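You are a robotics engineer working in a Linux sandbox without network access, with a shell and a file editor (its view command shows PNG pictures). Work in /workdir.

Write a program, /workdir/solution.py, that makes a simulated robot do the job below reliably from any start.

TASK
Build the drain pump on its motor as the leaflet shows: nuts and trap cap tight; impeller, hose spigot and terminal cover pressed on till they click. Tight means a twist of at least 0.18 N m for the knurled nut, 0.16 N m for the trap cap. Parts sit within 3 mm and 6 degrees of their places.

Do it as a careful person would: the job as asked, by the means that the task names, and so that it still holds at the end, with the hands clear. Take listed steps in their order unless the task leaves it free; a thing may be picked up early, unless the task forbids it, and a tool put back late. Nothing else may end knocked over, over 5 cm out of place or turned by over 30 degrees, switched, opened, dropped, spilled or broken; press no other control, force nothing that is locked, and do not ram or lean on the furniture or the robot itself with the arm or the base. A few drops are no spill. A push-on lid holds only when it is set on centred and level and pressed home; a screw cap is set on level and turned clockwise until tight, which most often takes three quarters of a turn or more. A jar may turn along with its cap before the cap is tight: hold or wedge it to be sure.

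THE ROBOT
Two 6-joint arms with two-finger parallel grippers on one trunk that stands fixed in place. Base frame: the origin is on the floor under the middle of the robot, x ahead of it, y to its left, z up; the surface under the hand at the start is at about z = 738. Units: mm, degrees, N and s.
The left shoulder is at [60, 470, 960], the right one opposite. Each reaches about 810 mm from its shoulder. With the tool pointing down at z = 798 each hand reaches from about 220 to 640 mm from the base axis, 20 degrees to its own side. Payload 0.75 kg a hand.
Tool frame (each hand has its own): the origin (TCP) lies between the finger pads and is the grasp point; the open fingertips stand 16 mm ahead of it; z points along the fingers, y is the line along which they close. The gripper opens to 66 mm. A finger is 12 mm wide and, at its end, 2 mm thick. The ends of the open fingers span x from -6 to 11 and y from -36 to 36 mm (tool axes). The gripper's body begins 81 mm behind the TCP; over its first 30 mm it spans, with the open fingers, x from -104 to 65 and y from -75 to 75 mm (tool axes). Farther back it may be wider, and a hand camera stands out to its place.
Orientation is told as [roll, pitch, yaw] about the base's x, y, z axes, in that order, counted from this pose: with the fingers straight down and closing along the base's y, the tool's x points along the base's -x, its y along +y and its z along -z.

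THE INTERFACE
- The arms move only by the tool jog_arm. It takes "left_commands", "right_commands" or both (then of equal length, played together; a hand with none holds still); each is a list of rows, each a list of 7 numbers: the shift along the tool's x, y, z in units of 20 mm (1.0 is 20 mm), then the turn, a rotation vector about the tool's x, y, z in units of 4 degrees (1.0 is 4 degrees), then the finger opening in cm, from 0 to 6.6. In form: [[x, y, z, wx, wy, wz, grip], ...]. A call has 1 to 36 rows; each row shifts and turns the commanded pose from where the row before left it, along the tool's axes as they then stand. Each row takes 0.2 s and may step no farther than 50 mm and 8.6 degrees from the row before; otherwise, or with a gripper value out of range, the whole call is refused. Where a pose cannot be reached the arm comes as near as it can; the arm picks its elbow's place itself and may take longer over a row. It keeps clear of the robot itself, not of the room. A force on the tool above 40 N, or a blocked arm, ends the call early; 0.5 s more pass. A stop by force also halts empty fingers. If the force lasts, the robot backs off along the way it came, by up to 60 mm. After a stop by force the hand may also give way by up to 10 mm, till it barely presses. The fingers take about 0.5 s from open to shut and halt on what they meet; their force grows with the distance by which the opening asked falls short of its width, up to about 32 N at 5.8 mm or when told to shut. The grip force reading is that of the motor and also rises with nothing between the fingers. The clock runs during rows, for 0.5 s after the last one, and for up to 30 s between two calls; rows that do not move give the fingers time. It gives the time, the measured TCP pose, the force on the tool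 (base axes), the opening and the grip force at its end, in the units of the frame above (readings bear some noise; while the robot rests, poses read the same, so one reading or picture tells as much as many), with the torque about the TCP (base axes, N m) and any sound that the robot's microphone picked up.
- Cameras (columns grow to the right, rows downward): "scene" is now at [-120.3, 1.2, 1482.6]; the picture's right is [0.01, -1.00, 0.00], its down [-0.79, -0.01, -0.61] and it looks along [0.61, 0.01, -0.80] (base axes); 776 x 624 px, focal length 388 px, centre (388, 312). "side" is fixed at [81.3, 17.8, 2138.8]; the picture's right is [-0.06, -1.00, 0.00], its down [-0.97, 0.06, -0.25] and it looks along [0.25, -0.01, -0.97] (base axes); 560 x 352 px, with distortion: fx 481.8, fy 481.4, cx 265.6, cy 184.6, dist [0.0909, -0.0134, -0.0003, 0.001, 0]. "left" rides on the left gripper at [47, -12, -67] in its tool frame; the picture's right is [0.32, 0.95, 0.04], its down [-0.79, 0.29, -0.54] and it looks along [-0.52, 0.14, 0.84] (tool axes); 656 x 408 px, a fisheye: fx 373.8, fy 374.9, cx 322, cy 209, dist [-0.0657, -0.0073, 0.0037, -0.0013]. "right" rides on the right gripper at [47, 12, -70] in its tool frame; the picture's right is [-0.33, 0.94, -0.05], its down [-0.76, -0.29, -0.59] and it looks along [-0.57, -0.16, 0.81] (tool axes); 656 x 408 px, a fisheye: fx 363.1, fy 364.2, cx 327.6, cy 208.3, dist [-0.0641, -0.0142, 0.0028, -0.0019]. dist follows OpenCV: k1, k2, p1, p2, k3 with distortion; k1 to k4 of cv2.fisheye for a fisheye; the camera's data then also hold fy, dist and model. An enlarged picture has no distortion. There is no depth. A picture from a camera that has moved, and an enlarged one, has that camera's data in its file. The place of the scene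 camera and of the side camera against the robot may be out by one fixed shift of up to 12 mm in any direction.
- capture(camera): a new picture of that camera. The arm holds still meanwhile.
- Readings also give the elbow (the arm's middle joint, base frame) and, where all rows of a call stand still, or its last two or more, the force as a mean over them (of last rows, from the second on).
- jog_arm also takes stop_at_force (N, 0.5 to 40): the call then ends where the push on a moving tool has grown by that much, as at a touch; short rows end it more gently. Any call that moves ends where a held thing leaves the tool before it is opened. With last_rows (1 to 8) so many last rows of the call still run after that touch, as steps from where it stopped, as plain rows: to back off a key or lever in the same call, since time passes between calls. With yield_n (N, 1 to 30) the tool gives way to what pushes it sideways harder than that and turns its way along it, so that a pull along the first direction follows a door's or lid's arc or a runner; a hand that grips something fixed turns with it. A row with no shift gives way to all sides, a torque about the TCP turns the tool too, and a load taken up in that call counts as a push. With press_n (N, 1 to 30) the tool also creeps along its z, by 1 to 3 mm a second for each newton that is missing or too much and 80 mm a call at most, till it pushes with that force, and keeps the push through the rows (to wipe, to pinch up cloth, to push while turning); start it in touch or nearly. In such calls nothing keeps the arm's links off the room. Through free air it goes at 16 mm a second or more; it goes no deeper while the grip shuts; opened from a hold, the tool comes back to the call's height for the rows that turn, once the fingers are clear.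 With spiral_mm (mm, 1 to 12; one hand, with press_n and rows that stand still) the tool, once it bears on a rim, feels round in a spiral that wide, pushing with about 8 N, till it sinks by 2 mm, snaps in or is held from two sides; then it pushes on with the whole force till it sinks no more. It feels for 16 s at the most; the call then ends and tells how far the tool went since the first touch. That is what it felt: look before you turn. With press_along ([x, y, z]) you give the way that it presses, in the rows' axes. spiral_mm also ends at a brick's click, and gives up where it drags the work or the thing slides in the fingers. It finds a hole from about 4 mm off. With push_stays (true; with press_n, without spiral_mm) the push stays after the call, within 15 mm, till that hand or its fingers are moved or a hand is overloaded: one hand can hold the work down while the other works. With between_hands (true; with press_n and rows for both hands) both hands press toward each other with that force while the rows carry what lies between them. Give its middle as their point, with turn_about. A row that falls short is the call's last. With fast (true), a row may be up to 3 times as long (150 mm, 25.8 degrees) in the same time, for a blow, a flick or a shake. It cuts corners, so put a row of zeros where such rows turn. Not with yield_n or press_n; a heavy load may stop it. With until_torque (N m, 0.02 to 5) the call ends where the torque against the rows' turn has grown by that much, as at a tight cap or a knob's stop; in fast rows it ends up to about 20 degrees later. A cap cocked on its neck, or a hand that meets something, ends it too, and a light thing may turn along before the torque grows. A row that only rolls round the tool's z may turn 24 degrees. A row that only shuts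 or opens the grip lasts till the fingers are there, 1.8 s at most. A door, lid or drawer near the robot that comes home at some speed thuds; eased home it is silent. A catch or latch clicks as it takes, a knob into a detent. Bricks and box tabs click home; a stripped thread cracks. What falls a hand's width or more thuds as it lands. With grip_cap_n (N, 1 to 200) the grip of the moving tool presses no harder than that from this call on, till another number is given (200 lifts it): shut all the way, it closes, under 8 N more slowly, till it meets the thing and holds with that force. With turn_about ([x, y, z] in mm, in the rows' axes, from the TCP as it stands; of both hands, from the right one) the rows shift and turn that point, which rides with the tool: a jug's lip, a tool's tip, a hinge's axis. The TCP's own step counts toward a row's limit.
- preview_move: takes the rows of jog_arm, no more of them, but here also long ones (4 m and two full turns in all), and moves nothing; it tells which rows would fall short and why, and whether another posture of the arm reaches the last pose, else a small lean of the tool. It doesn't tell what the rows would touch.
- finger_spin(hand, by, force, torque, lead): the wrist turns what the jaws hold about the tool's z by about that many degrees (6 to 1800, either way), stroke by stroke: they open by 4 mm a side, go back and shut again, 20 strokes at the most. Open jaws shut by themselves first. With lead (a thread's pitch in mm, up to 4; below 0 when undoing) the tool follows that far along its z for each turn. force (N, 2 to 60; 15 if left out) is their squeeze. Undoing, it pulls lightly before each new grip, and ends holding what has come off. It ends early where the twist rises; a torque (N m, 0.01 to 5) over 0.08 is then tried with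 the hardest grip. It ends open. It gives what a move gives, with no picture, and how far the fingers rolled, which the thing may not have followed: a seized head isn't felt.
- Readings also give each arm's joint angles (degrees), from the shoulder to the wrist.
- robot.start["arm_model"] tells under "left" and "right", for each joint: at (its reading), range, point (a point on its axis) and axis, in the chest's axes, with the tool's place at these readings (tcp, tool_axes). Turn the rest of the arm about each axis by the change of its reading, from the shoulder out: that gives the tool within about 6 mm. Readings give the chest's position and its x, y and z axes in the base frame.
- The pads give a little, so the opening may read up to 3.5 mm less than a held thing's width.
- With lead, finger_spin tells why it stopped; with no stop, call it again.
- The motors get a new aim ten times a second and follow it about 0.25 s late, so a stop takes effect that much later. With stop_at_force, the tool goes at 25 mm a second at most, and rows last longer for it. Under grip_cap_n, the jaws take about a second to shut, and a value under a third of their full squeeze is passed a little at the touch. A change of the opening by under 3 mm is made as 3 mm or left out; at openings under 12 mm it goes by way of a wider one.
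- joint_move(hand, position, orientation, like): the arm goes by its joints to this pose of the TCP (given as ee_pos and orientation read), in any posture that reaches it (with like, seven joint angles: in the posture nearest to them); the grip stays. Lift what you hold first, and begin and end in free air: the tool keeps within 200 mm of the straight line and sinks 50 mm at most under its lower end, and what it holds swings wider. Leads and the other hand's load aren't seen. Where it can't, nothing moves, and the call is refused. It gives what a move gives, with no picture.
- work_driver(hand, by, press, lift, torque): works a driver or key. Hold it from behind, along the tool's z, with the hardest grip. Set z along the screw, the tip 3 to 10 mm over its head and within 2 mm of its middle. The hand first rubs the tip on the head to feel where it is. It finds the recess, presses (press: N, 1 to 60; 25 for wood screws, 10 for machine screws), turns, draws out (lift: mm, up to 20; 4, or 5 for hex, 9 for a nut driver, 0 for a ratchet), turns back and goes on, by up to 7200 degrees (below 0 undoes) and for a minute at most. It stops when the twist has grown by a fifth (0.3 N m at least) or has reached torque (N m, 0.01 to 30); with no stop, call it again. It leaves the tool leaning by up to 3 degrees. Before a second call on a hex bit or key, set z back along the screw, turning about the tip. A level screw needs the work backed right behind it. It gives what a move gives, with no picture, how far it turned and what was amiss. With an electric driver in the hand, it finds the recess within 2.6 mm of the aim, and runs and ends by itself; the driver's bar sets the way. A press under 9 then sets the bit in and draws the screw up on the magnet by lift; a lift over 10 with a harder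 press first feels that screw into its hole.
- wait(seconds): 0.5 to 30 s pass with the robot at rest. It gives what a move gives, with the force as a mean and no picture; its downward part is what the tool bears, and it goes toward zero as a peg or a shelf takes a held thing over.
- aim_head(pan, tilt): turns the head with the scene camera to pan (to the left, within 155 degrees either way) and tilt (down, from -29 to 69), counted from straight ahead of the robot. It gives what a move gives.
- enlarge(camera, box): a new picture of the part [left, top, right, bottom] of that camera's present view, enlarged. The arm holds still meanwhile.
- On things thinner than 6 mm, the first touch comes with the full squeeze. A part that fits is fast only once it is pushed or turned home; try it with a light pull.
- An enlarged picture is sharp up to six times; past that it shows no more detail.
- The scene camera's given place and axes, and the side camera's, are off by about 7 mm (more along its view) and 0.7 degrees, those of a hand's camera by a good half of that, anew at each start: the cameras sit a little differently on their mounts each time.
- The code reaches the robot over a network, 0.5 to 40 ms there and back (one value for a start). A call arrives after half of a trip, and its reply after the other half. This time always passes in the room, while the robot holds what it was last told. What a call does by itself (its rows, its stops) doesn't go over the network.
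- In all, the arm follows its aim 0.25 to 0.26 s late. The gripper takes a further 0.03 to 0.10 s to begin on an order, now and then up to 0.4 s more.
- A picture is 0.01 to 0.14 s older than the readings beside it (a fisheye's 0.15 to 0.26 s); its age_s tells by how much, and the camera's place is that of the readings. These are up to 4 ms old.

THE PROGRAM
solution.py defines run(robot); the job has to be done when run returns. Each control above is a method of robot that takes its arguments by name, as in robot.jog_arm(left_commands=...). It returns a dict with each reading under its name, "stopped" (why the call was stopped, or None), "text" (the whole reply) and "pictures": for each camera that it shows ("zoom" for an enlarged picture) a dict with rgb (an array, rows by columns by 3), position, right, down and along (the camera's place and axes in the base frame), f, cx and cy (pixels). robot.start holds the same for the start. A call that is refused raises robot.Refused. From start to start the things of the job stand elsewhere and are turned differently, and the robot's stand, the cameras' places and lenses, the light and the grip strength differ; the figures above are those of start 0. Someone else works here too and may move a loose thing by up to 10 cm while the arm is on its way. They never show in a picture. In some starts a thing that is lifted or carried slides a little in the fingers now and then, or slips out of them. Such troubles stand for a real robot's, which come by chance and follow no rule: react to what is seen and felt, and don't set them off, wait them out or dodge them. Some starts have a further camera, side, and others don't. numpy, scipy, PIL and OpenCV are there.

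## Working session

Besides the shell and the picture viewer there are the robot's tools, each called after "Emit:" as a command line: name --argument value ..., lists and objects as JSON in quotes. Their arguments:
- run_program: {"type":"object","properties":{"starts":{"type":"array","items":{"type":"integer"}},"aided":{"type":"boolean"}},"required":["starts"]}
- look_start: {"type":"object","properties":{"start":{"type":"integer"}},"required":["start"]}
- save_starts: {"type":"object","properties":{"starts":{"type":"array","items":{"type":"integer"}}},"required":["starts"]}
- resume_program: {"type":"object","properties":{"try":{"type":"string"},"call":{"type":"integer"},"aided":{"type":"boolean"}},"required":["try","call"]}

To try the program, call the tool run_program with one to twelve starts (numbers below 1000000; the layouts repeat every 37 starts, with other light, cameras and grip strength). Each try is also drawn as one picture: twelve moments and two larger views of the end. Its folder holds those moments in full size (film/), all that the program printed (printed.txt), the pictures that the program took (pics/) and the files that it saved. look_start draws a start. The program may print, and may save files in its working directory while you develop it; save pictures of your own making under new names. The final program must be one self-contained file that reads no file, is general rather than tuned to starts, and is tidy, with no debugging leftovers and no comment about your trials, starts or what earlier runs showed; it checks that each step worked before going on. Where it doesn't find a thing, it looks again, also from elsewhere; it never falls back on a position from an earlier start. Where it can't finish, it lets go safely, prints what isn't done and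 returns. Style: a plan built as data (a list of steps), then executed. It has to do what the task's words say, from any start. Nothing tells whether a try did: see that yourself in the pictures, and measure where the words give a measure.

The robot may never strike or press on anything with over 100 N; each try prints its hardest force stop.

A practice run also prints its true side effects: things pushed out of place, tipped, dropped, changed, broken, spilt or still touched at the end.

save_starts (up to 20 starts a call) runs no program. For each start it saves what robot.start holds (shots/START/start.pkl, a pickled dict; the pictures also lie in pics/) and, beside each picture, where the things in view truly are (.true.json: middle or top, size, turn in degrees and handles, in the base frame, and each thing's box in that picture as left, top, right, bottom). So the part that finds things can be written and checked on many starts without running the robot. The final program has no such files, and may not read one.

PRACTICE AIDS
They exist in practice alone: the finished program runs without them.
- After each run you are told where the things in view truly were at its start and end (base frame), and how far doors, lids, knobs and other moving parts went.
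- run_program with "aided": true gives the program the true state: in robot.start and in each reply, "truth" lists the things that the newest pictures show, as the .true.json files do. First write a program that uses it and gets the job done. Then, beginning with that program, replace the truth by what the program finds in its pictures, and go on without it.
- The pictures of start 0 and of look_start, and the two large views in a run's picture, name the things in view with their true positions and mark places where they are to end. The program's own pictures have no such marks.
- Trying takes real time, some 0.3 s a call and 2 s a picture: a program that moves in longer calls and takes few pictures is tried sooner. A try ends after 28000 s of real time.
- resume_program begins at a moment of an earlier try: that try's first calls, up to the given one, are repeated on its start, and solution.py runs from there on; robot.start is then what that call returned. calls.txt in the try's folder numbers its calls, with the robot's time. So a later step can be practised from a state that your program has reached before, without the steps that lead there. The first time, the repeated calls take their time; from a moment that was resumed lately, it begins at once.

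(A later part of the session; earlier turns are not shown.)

View /workdir/tmp/g.png

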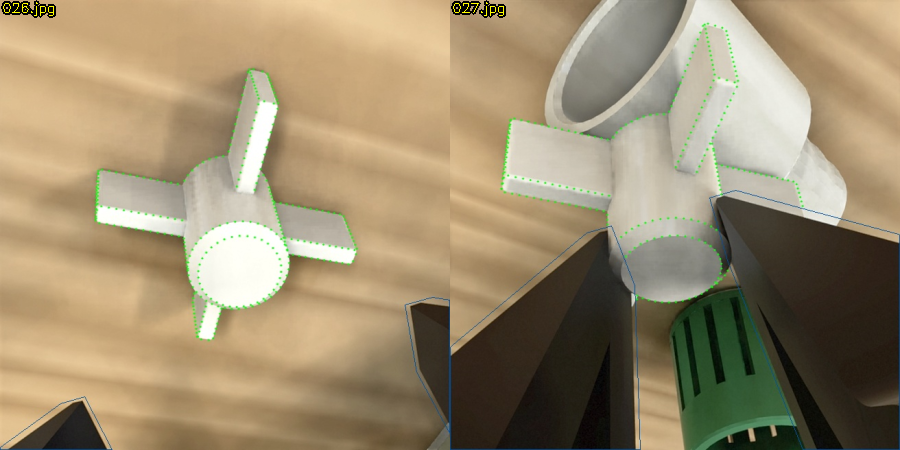

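```bash
cd /workdir && ls && wc -l src/*.py devtail.py && cat src/i_job.py
```

```text
build.py
d2.py
dev.py
devtail.py
dims.py
dims2.py
dry.py
ed.py
exp.py
exp10.py
exp11.py
exp12.py
exp13.py
exp2.py
exp3.py
exp4.py
exp5.py
exp6.py
exp7.py
exp8.py
exp9.py
gi.sh
gl.sh
lay.py
lg.sh
m_.py
mont.py
pics
rng.py
rp.py
runs
s1.py
s2.py
s3.py
s4.py
s5.py
shots
solution.py
src
st.sh
start0
t1.py
t10.py
t11.py
t12.py
t13.py
t2.py
t3.py
t4.py
t5.py
t6.py
t7.py
t8.py
t9.py
tmp
    94 src/a_geom.py
   224 src/b_vision.py
   108 src/c_parts.py
    39 src/d_kin.py
    71 src/e_est.py
   216 src/f_arm.py
   120 src/g_world.py
   231 src/g_xfind.py
   197 src/h_plan.py
   653 src/i_job.py
    72 devtail.py
  2025 total


# ---------------------------------------------------------------- the job

# Heights are those of the part's foot in the motor's frame. The part is lined up at `hover`, meets its
# mate at `entry`, is lowered by hand to `lowered` and is then brought to its seat by the finish.
# leans: the angles to the part's axis at which the hand may hold it; yaws: the turns about it, where
# not all will do (a finger has to pass between the impeller's blades).
Step = namedtuple("Step", "part mate site hover entry lowered seat leans finish torque pitch yaws", defaults=(None, 0, 0, None))
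PLAN = [
    Step("magnet rotor", "motor", AXIS, 70, 54, 19, 17, (0, 15, 28), None),
    Step("shaft seal", "magnet rotor", AXIS, 92, 72, 56, 50.3, (0, 15), None),
    Step("impeller", "magnet rotor", AXIS, 97, 81, 72.5, 71, (0,), "click"),
    Step("gasket ring", "motor", AXIS, 106, 63, 57.5, 54, (0,), "centre", yaws=(0, 90, 180, 270)),
    Step("housing", "motor", AXIS, 97, 79, 54.3, 54.3, (0, 15, 28, 40, 50), None),
    *[Step("knurled nut", "motor", stud, 133, 115, 108.3, 102.3, (0,), "screw", 0.18, 1.0) for stud in STUDS],
    Step("check valve", "housing", OUTLET, 124, 108, 93.5, 92.3, (0, 15, 28), None),
    Step("hose spigot", "housing", OUTLET, 128, 108, 94, 92.3, (0,), "click"),
    Step("coin strainer", "housing", AXIS, 146, 130, 103.3, 102.3, (0, 15, 28), None),
    Step("trap cap", "housing", AXIS, 150, 130, 124.3, 118.3, (0,), "screw", 0.16, 4.0),
    Step("terminal cover", "motor", TERMINALS, 76, 52, 47, 45.7, (0, 12, 20, -12, -20), "click"),
]
STROKE, TRIES = 160, 7


class Job:
    def __init__(self, robot):
        self.robot, self.belief = robot, Belief()
        self.bench = Bench(self.belief)
        self.arms = [Arm(robot, self.belief, side) for side in ("left", "right")]
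        self.head, self.planner, self.motor = Head(robot, self.belief), Planner(self.bench, self.arms), self.bench.motor
        self.parked, self.ruled_out = set(), []

    # ---- moving about

    def load(self, arm):
        return next((thing for thing in self.bench.things if thing.parent is arm), None)

    def nearer(self, place):
        return min(self.arms, key=lambda arm: norm((place - arm.shoulder)[:2]))

    def park(self, arm):
        if arm not in self.parked:
            arm.follow(self.planner.way(arm, arm.parking, self.load(arm)))
            self.parked.add(arm)

    def travel(self, arm, target):
        for other in self.arms:
            if other is not arm:
                self.park(other)
        if arm in self.parked:
            # A stop of the other arm may have moved this one's commanded pose.
            arm.home()
            self.parked.remove(arm)
        arm.trim *= 0.4
        arm.follow(self.planner.way(arm, target, self.load(arm)))

    def look_at(self, arm, thing, margin=14):
        model = thing.kind.model
        size = math.hypot(model.radius, model.height / 2) + margin
        return arm.look(thing.middle(), np.clip(math.atan(size / norm(thing.middle() - arm.camera()[:3, 3])) / DEG, 17, 33))

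    def calibrate(self, arm):
        """Learns the arm's errors from pictures of its fingers and of the motor."""
        for yaw, back, height, lean in ((0, 110, 210, 10), (-65, 90, 200, 10), (-140, 40, 210, 20), (0, 160, 190, 28), (65, 90, 230, 15), (140, 40, 210, 20)):
            place = self.motor.pose()[:3, 3]
            out = heading(place - arm.shoulder)
            axes = rot(-toward(out + 90 * DEG) * lean * DEG) @ rot(Z * (out + yaw * DEG)) @ FINGERS_DOWN
            self.travel(arm, arm.raised(pose(place - back * toward(out), axes), place[2] + height))
            if back == 110:
                self.see_fingers(arm)
            self.bench.see(arm, self.look_at(arm, self.motor), self.motor)

    def see_fingers(self, arm):
        view, fingers = arm.look(apply(arm.pose(), PINCH), 33), finger_edges(arm.width)
        view.free[:] = 1
        fit = view.find(fingers, inv(arm.mount()), spread_about(arm.mount(), 4, 0.3))
        log("fingers", fit.support, untwist(arm.mount() @ fit.pose))  # dev
        if fit.support > 0.6:
            self.belief.update(lambda: inv(arm.mount()), arm.keys[2:], fit, 150)

    # ---- looking for things

    def survey(self):
        for arm in self.arms:
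            self.park(arm)
        chart = take_stock(self.bench, self.head, self.head.look(), self.ruled_out)
        self.bench.clutter, self.bench.ground = chart.clutter(), chart.ground()

    def look_down(self, place, height=210):
        """Takes stock with the nearer hand's camera from above this place."""
        arm, place = self.nearer(place), np.r_[place[:2], self.bench.top]
        self.travel(arm, arm.raised(pose(place, rot(Z * heading(place - arm.shoulder)) @ FINGERS_DOWN), place[2] + height))
        arm.grip(arm.WIDE)
        before = {thing: thing.pose()[:3, 3] for thing in self.bench.things}
        take_stock(self.bench, arm, arm.look(place, 33))
        self.ruled_out += [(thing.kind, foot) for thing, foot in before.items() if thing not in self.bench.things]

    def search(self, kinds):
        """Looks over the table with the hand cameras for as long as a thing of these kinds is missing."""
        for place in [(300, 150), (300, -150), (540, -150), (540, 150), (500, 430), (290, 430), (290, -430), (500, -430)]:
            if any(map(self.bench.missing, kinds)):
                self.look_down(np.array([*place, 0]))

    # ---- taking and setting down

    def straddle(self, thing, hold, offset=np.eye(4), where=None):
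        """Looks at a thing from just above and lowers the open fingers round it, or round `where()`."""
        arm, kind, grasp = hold.arm, thing.kind, offset @ self.planner.grasp(hold)
        width = self.planner.width(kind, hold)
        log("take", kind.name, arm.side, hold.lean, hold.yaw, hold.grip[:])  # dev
        above = Z * max(28.0, thing.cloud()[:, 2].max() + 14 - apply(thing.pose() @ grasp, 16 * Z)[2])
        self.travel(arm, arm.raised(shifted(thing.pose() @ grasp, above + 8 * Z), 0))
        arm.grip(width + 30)
        view = self.look_at(arm, thing)
        for play in (1.5, 4):
            thing.loosen((play, play, 0), (0, 0, 1.5 * play))
            if self.bench.see(arm, view, thing):
                break
        else:
            raise Trouble(f"the {kind.name} is not where it was")
        target = (where or thing.pose)() @ grasp
        near = apply(inv(target), self.bench.obstacles(thing))
        gaps = (12,) if kind.model is GASKET else (18, 12)
        arm.opening = next((min(width + gap, arm.WIDE) for gap in gaps if hand_room(near, width + gap) > 4), min(width + 8, arm.WIDE))
        arm.settle(shifted(target, above - 8 * Z), 1.0)
        if norm((arm.pose() - target)[:3, 3] - above + 8 * Z) > 8:
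            raise Trouble(f"the hand does not get to the {kind.name}")
        arm.move(target, 6.0)
        log("  at", untwist(inv(target) @ arm.pose())[:3])  # dev
        arm.settle(target, 0.7 if kind.model is GASKET else 2.0)
        if kind.model is GASKET and tilt(thing.pose()) < 18:
            # The ring's wall rolls away under fingertips that are not right down on the ground.
            arm.press(3)
            arm.relax()
            log("  down", untwist(inv(target) @ arm.pose())[:3])  # dev

    def take(self, thing, hold, offset=np.eye(4)):
        arm, kind, width = hold.arm, thing.kind, self.planner.width(thing.kind, hold)
        self.straddle(thing, hold, offset)
        arm.grip(width - hold.grip.dent * self.bench.scale if hold.grip.dent else 0, kind.squeeze)
        for _ in range(4):
            log("  width", arm.width, width, arm.reply[arm.side + "_finger_force"])  # dev
            if not hold.grip.dent or arm.width < width - 1.1:
                break
            arm.grip(width + 6, kind.squeeze)
            arm.grip(width - hold.grip.dent * self.bench.scale, kind.squeeze)
        if abs(arm.width + hold.grip.dent + 1 - width) > 5:
            raise Trouble(f"the fingers did not close on the {kind.name}")

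    def pick(self, thing, hold, play=1.0):
        """Takes a part and lifts it; False if it had to be put down again."""
        arm, from_table = hold.arm, thing.loose
        self.planner.tried.append(thing.pose() @ self.planner.grasp(hold))
        self.take(thing, hold)
        if from_table:
            thing.origin = arm.pose(), thing.pose()
        held = inv(arm.pose()) @ thing.pose()
        held[1, 3] -= apply(held @ self.planner.grasp(hold), PINCH)[1]
        if hold.grip.dent:
            held = held @ upright((0, 0, 0), hold.yaw * DEG)
        thing.put(arm, arm.pose() @ held, (1.2, 0.5, 1.2), (1.5, 3, 1.5))
        if hold.grip.aside:
            thing.loosen((3, 1.5, 4), 8)
        elif hold.grip.cant or thing.kind.model is COVER and hold.yaw % 90:
            thing.loosen(2, 6)
        arm.holding = arm.width
        if thing.kind.model is GASKET and from_table and not self.try_hold(arm, thing, play):
            return False
        arm.lift(25, 4.0)
        return True

    def hangs_well(self, arm, thing, play=1.0):
        """Whether the ring has neither swivelled nor ridden up in the fingers, and droops but little."""
        tool, where = thing.origin
        moved = (inv(arm.pose()) @ thing.pose() - inv(tool) @ where)[:3, 3]
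        log("  hangs", moved)  # dev
        return (np.abs(moved - 4.5 * Z) < play * np.array([3.0, 3.5, 3.5])).all()

    def try_hold(self, arm, thing, play):
        """Shakes the ring just over the table, and puts it down again unless it hangs well."""
        tool, where = thing.origin
        with contextlib.suppress(Trouble):
            arm.lift(18, 4.0)
            arm.shake(9)
            self.check_load(arm)
            if self.hangs_well(arm, thing, play):
                return True
        arm.move(shifted(tool, 7 * Z), 4.0)
        arm.grip(arm.width + 12)
        self.bench.rest(thing, where, 5, 4)
        arm.lift(15, 4.0)
        arm.shake()
        return False

    def check_load(self, arm, view=None):
        """Measures how the part sits in the fingers."""
        thing = self.load(arm)
        view = view or self.look_at(arm, thing, 8)
        for play in (1, 4):
            thing.loosen(play * np.array([0.8, 0.2, 0.8]), play * np.array([0.5, 2, 0.5]))
            if self.bench.see(arm, view, thing):
                log("  held", (inv(arm.pose()) @ thing.pose())[:3, 3], (inv(arm.pose()) @ thing.pose())[:3, 2] / DEG)  # dev
                return
        raise Trouble(f"the {thing.kind.name} is not in the hand as it was")

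    def tool_for(self, arm, goal, near):
        """The tool pose, close to `near`, that brings the held part to the goal."""
        thing = self.load(arm)
        held = inv(arm.pose()) @ thing.pose()
        if thing.kind.model is GASKET:
            # However it hangs, the ring swings level about the fingertips when it is let go.
            level = turned(near @ held, turn_between((near @ held)[:3, 2], goal[:3, 2]), apply(near, 16 * Z))
            return shifted(near, (goal - level)[:3, 3])
        r = (inv(goal) @ near @ held)[:3, :3]
        spin = math.atan2(r[1, 0] - r[0, 1], r[0, 0] + r[1, 1])
        if thing.kind.period:
            spin -= wrap(spin, thing.kind.period * DEG)
        tool = goal @ upright((0, 0, 0), spin) @ inv(held)
        return tool if arm.joints_for(shifted(tool, 15 * Z)) is not None else shifted(near, (goal - near @ held)[:3, 3])

    def hop(self, thing, remaining, keep_out=None):
        """Moves a part to a better place on the table."""
        for _ in range(TRIES):
            pick, goal, place = self.planner.first_hop(thing, remaining, keep_out)
            log("hop", thing.kind.name, thing.middle(), goal[:3, 3], goal[:3, 2], place[1:])  # dev
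            if self.pick(thing, pick, 1.7):
                break
        else:
            raise Trouble(f"the {thing.kind.name} does not hang well")
        arm, near = pick.arm, goal @ self.planner.grasp(place)
        goal = goal @ upright((0, 0, 0), (place.yaw - pick.yaw) * DEG)
        self.travel(arm, shifted(near, 22 * Z))
        self.check_load(arm)
        target = self.tool_for(arm, goal, near)
        arm.settle(shifted(target, 7 * Z), 1.5)
        arm.move(shifted(target, (2 if thing.kind.model is GASKET else -1.5) * Z), 2.5)
        where = thing.pose()
        where = turned(where, turn_between(where[:3, 2], goal[:3, 2]), thing.middle())
        arm.relax()
        arm.grip(arm.width + 16)
        self.bench.rest(thing, shifted(where, Z * (goal[2, 3] - where[2, 3])), 2.5, 4)
        arm.lift(thing.cloud()[:, 2].max() - arm.pose()[2, 3] + 30)
        if thing.kind.model is GASKET:
            arm.shake()

    # ---- arranging the bench

    def draw(self, pull):
        """Pulls the motor by its post straight toward the shoulder, the only way in which the arm is stiff."""
        arm, goal = pull.hold.arm, pull.stage
        self.take(self.motor, pull.hold, pull.post)
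        foot, start = (self.motor.pose() @ pull.post)[:3, 3], apply(arm.pose(), PINCH)
        way = unit((arm.shoulder - foot) * (1, 1, 0))
        try:
            arm.move(shifted(arm.pose(), way * norm((goal @ pull.post)[:3, 3] - foot)), 5.0, 4 * way)
        except Trouble as trouble:
            print(f"The pull ended early: {trouble}.")
        log("  pulled", apply(arm.pose(), PINCH) - start, (goal @ pull.post)[:3, 3] - foot, arm.reply[arm.side + "_wrist_force"], arm.width, heading(goal[:, 0]) / DEG, heading(self.motor.pose()[:, 0]) / DEG)  # dev
        arm.relax()
        arm.grip(arm.width + 16)
        self.bench.rest(self.motor, shifted(goal, (foot + apply(arm.pose(), PINCH) - start - (goal @ pull.post)[:3, 3]) * (1, 1, 0)), 7, 6)
        arm.lift(75)
        self.survey()
        log("  motor", self.motor.pose()[:3, 3], heading(self.motor.pose()[:, 0]) / DEG)  # dev

    def bring_near(self, steps):
        """Draws the motor within reach for these steps, after moving aside the parts that lie in its way."""
        sites = [step.site for step in steps]
        for _ in range(12):
            if self.planner.shortfall(self.motor.pose(), sites) <= 0:
                return
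            pull = self.planner.pull(sites)
            if pull.in_the_way:
                self.set_aside(min(pull.in_the_way, key=lambda thing: norm(thing.middle() - pull.hold.arm.shoulder)), pull.goal, pull.swept)
< truncated lines 345-409 >
...))
                self.hop(thing, lambda where: min([math.inf] + [way[0] for way in ways(thing, where)]))
        raise Trouble(f"the {kind.name} could not be taken")

    # ---- fitting

    def see_pump(self, arm, view):
        housing = self.fitted("housing")
        if housing:
            housing.loosen((0.4, 0.4, 0.1), (0.1, 0.1, 0.4))
        for play in (0.7, 5):
            self.motor.loosen((play, play, 0), (0, 0, 0.6 * play))
            if any([self.bench.see(arm, view, thing) for thing in (housing, self.motor) if thing]):
                return
        raise Trouble("the motor is not where it was")

    def gap(self, step, thing):
        """Where a part's foot is against its seat."""
        return apply(inv(self.seat(step)), thing.pose()[:3, 3])

    def line_up(self, step, hold, height, within):
        """Looks at the held part and at the pump, and brings the part in line at this height."""
        arm = hold.arm
        view = arm.look(self.seat(step, step.entry)[:3, 3], 33)
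        self.check_load(arm, view)
        if self.load(arm).kind.model is GASKET and height == step.hover and not self.hangs_well(arm, self.load(arm), 1.25):
            raise Trouble(f"the {step.part} has slipped in the fingers")
        self.see_pump(arm, view)
        target = self.tool_for(arm, self.seat(step, height), self.seat(step) @ self.planner.grasp(hold))
        if arm.pose()[2, 3] > target[2, 3] + 10:
            arm.move(target, 5.0)
        arm.settle(target, within, (inv(arm.pose()) @ self.load(arm).pose())[:3, 3])

    def lower(self, step, arm):
        """Lowers the held part with a light push; False if it catches on its mate."""
        thing = self.load(arm)
        target = self.tool_for(arm, self.seat(step, step.lowered), arm.pose())
        arm.move(target, 2.0)
        for push in (3, 6, 0):
            short = (apply(arm.pose(), PINCH) - apply(target, PINCH))[2] / self.bench.scale
            log("  lowered", self.gap(step, thing), short)  # dev
            if thing.kind.model is GASKET:
                return True
            if short < 1.5 or not push:
                return short < 0.5 * min(step.entry - step.lowered, 10) + 0.55 * step.pitch
            arm.press(push)

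    def insert(self, step, hold):
        arm = hold.arm
        self.travel(arm, arm.raised(self.seat(step, step.hover + 6) @ self.planner.grasp(hold), 0))
        self.line_up(step, hold, step.hover, 1.2)
        arm.sounds = ""
        for _ in range(6):
            self.line_up(step, hold, step.entry + 4, 0.6)
            if self.lower(step, arm):
                return
            arm.relax()
            arm.move(self.tool_for(arm, self.seat(step, step.entry + 8), arm.pose()), 3.0)
        raise Trouble(f"the {step.part} does not go in")

    def centre(self, step, hold, thing):
        """Holds the ring just over its collar, so that it drops on. It is let go in any case:
        on the way back up it could catch under the impeller and pull the rotor out."""
        with contextlib.suppress(Trouble):
            self.line_up(step, hold, step.lowered, 0.45)

    def click(self, step, hold, thing):
        """Presses harder and harder until the part is heard to snap."""
        arm = hold.arm
        self.leave(step, thing)
        for push in range(4, 31, 2):
            if "snap" in arm.sounds:
                break
            try:
                arm.press(push)
            except Trouble:
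                break
            log("  push", push, apply(inv(self.seat(step)) @ arm.pose(), PINCH), arm.reply[arm.side + "_wrist_force"])  # dev
        if "snap" not in arm.sounds:
            raise Trouble(f"the {step.part} does not click")

    def screw(self, step, hold, thing):
        """Runs the part down stroke by stroke, then turns it in small steps until the wrist feels it tight."""
        thing.put(self.motor, self.seat(step) @ pose(Z * self.gap(step, thing)[2]), (0.6, 0.6, 1.5), (1.5, 1.5, 0.1))
        arm, idle = hold.arm, []
        for stroke in range(12):
            if stroke or arm.aim[5] > 100 * DEG or tilt(arm.pose()) < 174:
                self.regrip(step, arm, thing)
            arm.press(2)
            free = min(360 * (self.gap(step, thing)[2] - 1.3) / step.pitch, STROKE - arm.aim[5] / DEG)
            if free > 20 and thing.kind.model is NUT:
                arm.roll(free)
                idle.append(arm.torque())
            firm = []
            while arm.aim[5] < (STROKE - 4) * DEG and len(firm) < 14:
                arm.roll(min(3.5 if firm else 14, STROKE - arm.aim[5] / DEG))
                twist_now = arm.torque() - np.median(idle + [0.04, 0.04])
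                firm = firm + [twist_now] if twist_now > 0.055 else []
                idle += [] if firm else [arm.torque()]
                if firm: log("  twist", arm.q[5] / DEG, twist_now, apply(inv(self.seat(step)) @ arm.pose(), PINCH))  # dev
                if len(firm) > 1 and np.mean(firm[-2:]) > step.torque + 0.075:
                    return
        raise Trouble(f"the {step.part} does not get tight")

    def regrip(self, step, arm, thing):
        """Opens the fingers, winds the wrist back and takes the part again, in line with its thread."""
        arm.relax()
        arm.grip(arm.width + 8)
        thing.loosen((0.2, 0.2, 1.5 * step.pitch), (0.5, 0.5, 0))
        for within in (2.5, 1.4):
            view = self.look_at(arm, thing, 45)
            self.see_pump(arm, view)
            if not self.bench.see(arm, view, thing):
                raise Trouble(f"the {step.part} is not on its thread")
            tool = turned(arm.pose(), turn_between(arm.pose()[:3, 2], -Z), apply(arm.pose(), PINCH))
            miss = apply(self.seat(step), Z * (self.gap(step, thing)[2] + thing.kind.pinch.height)) - apply(tool, PINCH)
            log("  regrip", self.gap(step, thing), thing.pose()[:2, 2] / DEG, miss)  # dev
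            if norm(miss * (1, 1, 0.55)) > within:
                arm.move(shifted(tool, miss + 3 * Z))
                arm.settle(shifted(tool, miss), 1.0)
            if within > 2:
                arm.roll(-STROKE - arm.aim[5] / DEG)
        arm.grip(0)
        if abs(arm.width + 1 - thing.kind.pinch.width * self.bench.scale) > 3:
            raise Trouble(f"the fingers did not close on the {step.part}")

    def leave(self, step, thing):
        """Notes that the part now rides on the motor, about on its seat."""
        play = 2.5 if thing.kind.pinch.dent else 1.0
        thing.put(self.motor, self.seat(step) @ upright((0, 0, 0), self.spin(thing)), (play, play, 3), 2)

    def spin(self, thing):
        return heading((inv(self.motor.pose()) @ thing.pose())[:3, 0])

    def let_go(self, step, arm, thing):
        arm.relax()
        self.leave(step, thing)
        if thing.kind.model is GASKET:
            # The ring may jam between the fingers, which get room to open only as they rise.
            for opening, rise in ((arm.width + 5.5, 8), (12.5, 17)):
                arm.grip(opening)
                arm.lift(rise, 4.0)
        else:
            arm.grip(arm.width + 13)
        arm.lift(self.bench.scale * (thing.kind.model.height - thing.kind.pinch.height) + 32, 5.0)

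    def inspect(self, step, arm, thing):
        """Looks at the part from two sides; True if it sits on its seat."""
        seen, fresh = [], arm in self.parked
        for yaw in (-40, 50):
            if fresh or seen:
                out = heading(thing.middle() - arm.shoulder) + yaw * DEG * (1 if fresh else np.sign(-arm.q[5]))
                self.travel(arm, arm.raised(pose(thing.middle() - 55 * toward(out), rot(Z * out) @ FINGERS_DOWN), self.crest() + 32))
            arm.grip(arm.WIDE)
            view = self.look_at(arm, thing, 45)
            self.see_pump(arm, view)
            seen.append(self.bench.see(arm, view, thing, 0.5 if thing.kind.model is GASKET else 0.33)
                        or self.bench.see_among(arm, view, thing, self.mishaps(step, thing)))
            log("  seated", seen[-1], self.gap(step, thing), tilt(thing.pose()))  # dev
        if not any(seen):
            self.lose(thing)
        gap = self.gap(step, thing)
        return norm(gap[:2]) < (1.5 if thing.kind.model is GASKET else 2.7) and abs(gap[2]) < 2.5 and tilt(thing.pose()) < 5.5

    def mishaps(self, step, thing):
        """The poses in which a part may have come to rest: on its seat, stuck above it, or propped up at one side."""
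        seat, radius = self.seat(step) @ upright((0, 0, 0), self.spin(thing)), thing.kind.model.radius * self.bench.scale
        stuck = [shifted(seat, Z * height) for height in np.arange(0, step.hover - step.seat - 15, 7)]
        return stuck + [turned(seat, toward((yaw - 90) * DEG) * tip * DEG, seat[:3, 3] - radius * toward(yaw * DEG)) for tip in (15, 30) for yaw in YAWS[::3]]

    def lose(self, thing):
        """Looks on the table for a part that does not show on the pump."""
        self.bench.things.remove(thing)
        self.bench.fallen.append(thing.kind)
        self.survey()
        self.search([thing.kind])
        if self.bench.missing(thing.kind):
            self.bench.things.append(thing)
        raise Trouble(f"the {thing.kind.name} does not show on its seat")

    def crest(self):
        return max(thing.cloud()[:, 2].max() for thing in self.bench.things if self.motor in (thing, thing.parent))

    def mend(self, step, thing):
        """Has another go at a part that is on its mate but not home. Gives the hold."""
        gap, kind = self.gap(step, thing), thing.kind
        holds = self.seat_holds(step, Grip(7.3, 58) if kind.model is GASKET else None)
        hold = min(holds, key=lambda hold: holds[hold] - 9 * bool(kind.pinch.dent) * abs(unit(gap * (1, 1, 0)) @ toward((hold.yaw + 90) * DEG)))
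        arm, own = hold.arm, hold._replace(yaw=hold.yaw - (self.spin(thing) - wrap(self.spin(thing), (kind.period or 1) * DEG)) / DEG)
        log("mend", step.part, gap, hold.yaw)  # dev
        arm.sounds = ""
        if kind.model is GASKET:
            self.straddle(thing, own, where=lambda: self.seat(step) @ upright((0, 0, 0), self.spin(thing)))
            arm.grip(self.planner.width(kind, hold) - 3, kind.squeeze)
        elif kind.model is SEAL:
            self.straddle(thing, own._replace(grip=Grip(kind.model.height + 9, 2)))
            arm.press(3)
            arm.press(6)
        elif step.finish:
            self.take(thing, own)
            getattr(self, step.finish)(step, hold, thing)
        else:
            self.pick(thing, own)
            self.insert(step, hold)
        return hold

    def fit(self, step):
        """Carries out one step, going on with a part that an earlier attempt left on its mate."""
        if not self.seat_holds(step):
            self.bring_near(PLAN[PLAN.index(step):])
        thing = next((thing for thing in self.bench.things if thing.parent is self.motor and not thing.step), None)
        if thing:
            self.inspect(step, self.nearer(thing.middle()), thing)
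        for _ in range(3):
            if thing and tilt(thing.pose()) > 18:
                self.set_aside(thing, self.motor.pose())
                thing = None
            if thing:
                hold = self.mend(step, thing)
            else:
                self.search([KINDS[step.part]])
                hold = self.fetch(step)
                thing = self.load(hold.arm)
                self.insert(step, hold)
                if step.finish:
                    getattr(self, step.finish)(step, hold, thing)
            self.let_go(step, hold.arm, thing)
            good = self.inspect(step, hold.arm, thing) or step.finish == "click"
            truth_report(self, step)  # dev
            if good:
                thing.step = step
                return
        raise Trouble(f"the {step.part} is not on its seat")

    # ---- getting going, and going on after trouble

    def prepare(self):
        for arm in self.arms:
            arm.home()
            self.parked.add(arm)
        self.survey()
        for arm in self.arms:
            self.calibrate(arm)
        self.search(KINDS.values())

    def arrange(self):
        self.bring_near(PLAN)
        self.make_room(PLAN)

    def stand_down(self):
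        """Puts back what is still held, and parks both hands. Gives the places where they were."""
        places = []
        for arm in [arm for arm in self.arms if arm not in self.parked]:
            places.append(arm.pose()[:3, 3])
            arm.relax()
            thing = self.load(arm)
            if thing and arm.width > arm.holding - 3.5:
                tool, where = thing.origin
                arm.lift(50, 5.0)
                self.travel(arm, shifted(tool, 20 * Z))
                # Rubber cannot be felt in the fingers, so they keep above a ring that may have stayed behind.
                arm.move(shifted(tool, 10 * Z * (thing.kind.model in RUBBER)), 2.5)
                arm.relax()
                self.bench.rest(thing, where, 3, 4)
            elif thing:
                self.bench.things.remove(thing)
            if thing:
                self.bench.fallen.append(thing.kind)
            if arm.opening < arm.width + 3:
                arm.grip(arm.width + 12)
            arm.lift(50, 6.0)
            if 0 < arm.holding < 5:
                arm.shake()
            self.park(arm)
        return places

    def attempt(self, action, *arguments):
        """Does something; after trouble it parks, looks where everything is, and tries again."""
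        self.planner.tried.clear()
        self.ruled_out.clear()
        for failures in range(TRIES):
            try:
                if failures and action != self.stand_down:
                    places = self.stand_down()
                    self.survey()
                    for place in places:
                        self.look_down(place, 170)
                return action(*arguments)
            except (Trouble, self.robot.Refused, ValueError) as trouble:
                print(f"Trouble: {trouble}.")
                log("TROUBLE", trouble if isinstance(trouble, Trouble) else traceback.format_exc(limit=-3)); truth_moves(self)  # dev
        raise Trouble("too many attempts have failed")

    def work(self, plan):
        """Executes the plan. Gives the steps that are not done."""
        left = list(plan)
        try:
            self.attempt(self.prepare)
            checkpoint(self, "p")  # dev
            self.attempt(self.arrange)
            while left:
                checkpoint(self, len(plan) - len(left))  # dev
                self.attempt(self.fit, left[0])
                left.pop(0)
        except Trouble as trouble:
            print(f"Giving up: {trouble}.")
        with contextlib.suppress(Trouble):
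            self.attempt(self.stand_down)
        return left


def run(robot):
    left = Job(robot).work(PLAN)
    print("Not fitted: " + ", ".join(step.part for step in left) if left else "The pump is built.")
```

```bash
cd /workdir && sed -n 265,345p src/i_job.py
```

```text
        log("  motor", self.motor.pose()[:3, 3], heading(self.motor.pose()[:, 0]) / DEG)  # dev

    def bring_near(self, steps):
        """Draws the motor within reach for these steps, after moving aside the parts that lie in its way."""
        sites = [step.site for step in steps]
        for _ in range(12):
            if self.planner.shortfall(self.motor.pose(), sites) <= 0:
                return
            pull = self.planner.pull(sites)
            if pull.in_the_way:
                self.set_aside(min(pull.in_the_way, key=lambda thing: norm(thing.middle() - pull.hold.arm.shoulder)), pull.goal, pull.swept)
            else:
                self.draw(pull)
        raise Trouble("the motor does not come within reach")

    def set_aside(self, thing, motor_pose, swept=()):
        """Moves a part well clear of where the pump is built, if possible within the nearer hand's upright reach."""
        shoulder = self.nearer(motor_pose[:3, 3]).shoulder
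        ring = [motor_pose[:3, 3] + radius * toward(angle) for radius in (90, 135) for angle in np.arange(0, 6.3, 0.15)]
        self.hop(thing, lambda where: 12 * (norm((where[:3, 3] - shoulder)[:2]) > UPRIGHT_REACH), np.array([*ring, *swept]))

    def make_room(self, steps):
        """Moves the parts that the growing pump would shield from the hands."""
        pump, shielded = [], []
        for step in steps:
            kind = KINDS[step.part]
            for thing in self.bench.things:
                if thing.kind is kind and thing.loose and pump and norm(thing.middle() - self.motor.middle()) < 230:
                    holds = self.planner.holds(kind, thing.pose(), kind.waist, CARRY_LEANS, np.vstack([self.bench.obstacles(thing), *pump]))
                    if min(holds.values(), default=math.inf) > 7:
                        shielded.append(thing)
            if step.seat + kind.model.height > MOTOR.height:
                pump.append(apply(self.seat(step), kind.model.cloud * self.bench.scale))
        for thing in dict.fromkeys(shielded):
            self.set_aside(thing, self.motor.pose())

    # ---- fetching a part for its seat

    def seat_holds(self, step, grip=None):
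        kind = KINDS[step.part]
        seat = self.seat(step)
        obstacles = self.bench.obstacles(*[thing for thing in self.bench.things if thing.parent is self.bench and thing is not self.motor])
        obstacles = obstacles[(np.hypot(*(obstacles - seat[:3, 3])[:, :2].T) > 34) & (obstacles[:, 2] > seat[2, 3] + kind.pinch.height)]
        return self.planner.holds(kind, seat, grip or kind.pinch, step.leans, obstacles, None if grip else step.yaws)

    def fitted(self, name):
        return next((thing for thing in self.bench.things if thing.kind.name == name and thing.step), None)

    def seat(self, step, height=None):
        """The pose of the part's foot on its way in, in line with its mate."""
        scale, site, mate = self.bench.scale, np.array([*step.site, 0.0]), self.fitted(step.mate)
        if mate:
            site = apply(inv(self.motor.pose()) @ mate.pose(), scale * (site + Z * (step.entry - mate.step.seat))) / scale
        return self.motor.pose() @ pose(scale * np.r_[site[:2], step.seat if height is None else height])

    def fetch(self, step):
        """Takes a part for this step in a hold that suits its seat. Gives that hold."""
        kind, goals = KINDS[step.part], self.seat_holds(step)
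        if not goals:
            raise Trouble(f"the seat of the {kind.name} is out of reach")

        def ways(thing, where):
            picks = self.planner.holds(kind, where, kind.pinch._replace(cant=0), {hold.lean for hold in goals}, self.bench.obstacles(thing))
            return self.planner.matches(picks, goals, kind.period)

        for _ in range(9):
            loose = [thing for thing in self.bench.things if thing.kind is kind and thing.parent is self.bench]
            if not loose:
                raise Trouble(f"no {kind.name} in sight")
            direct = [(*way, thing) for thing in loose for way in ways(thing, thing.pose())]
            if direct:
                _, pick, place, thing = min(direct, key=lambda way: way[0])
                if self.pick(thing, pick):
                    return place
            else:
                thing = min(loose, key=lambda thing: min(norm(thing.middle() - hold.arm.shoulder) for hold in goals))
                self.hop(thing, lambda where: min([math.inf] + [way[0] for way in ways(thing, where)]))
        raise Trouble(f"the {kind.name} could not be taken")

    # ---- fitting
```

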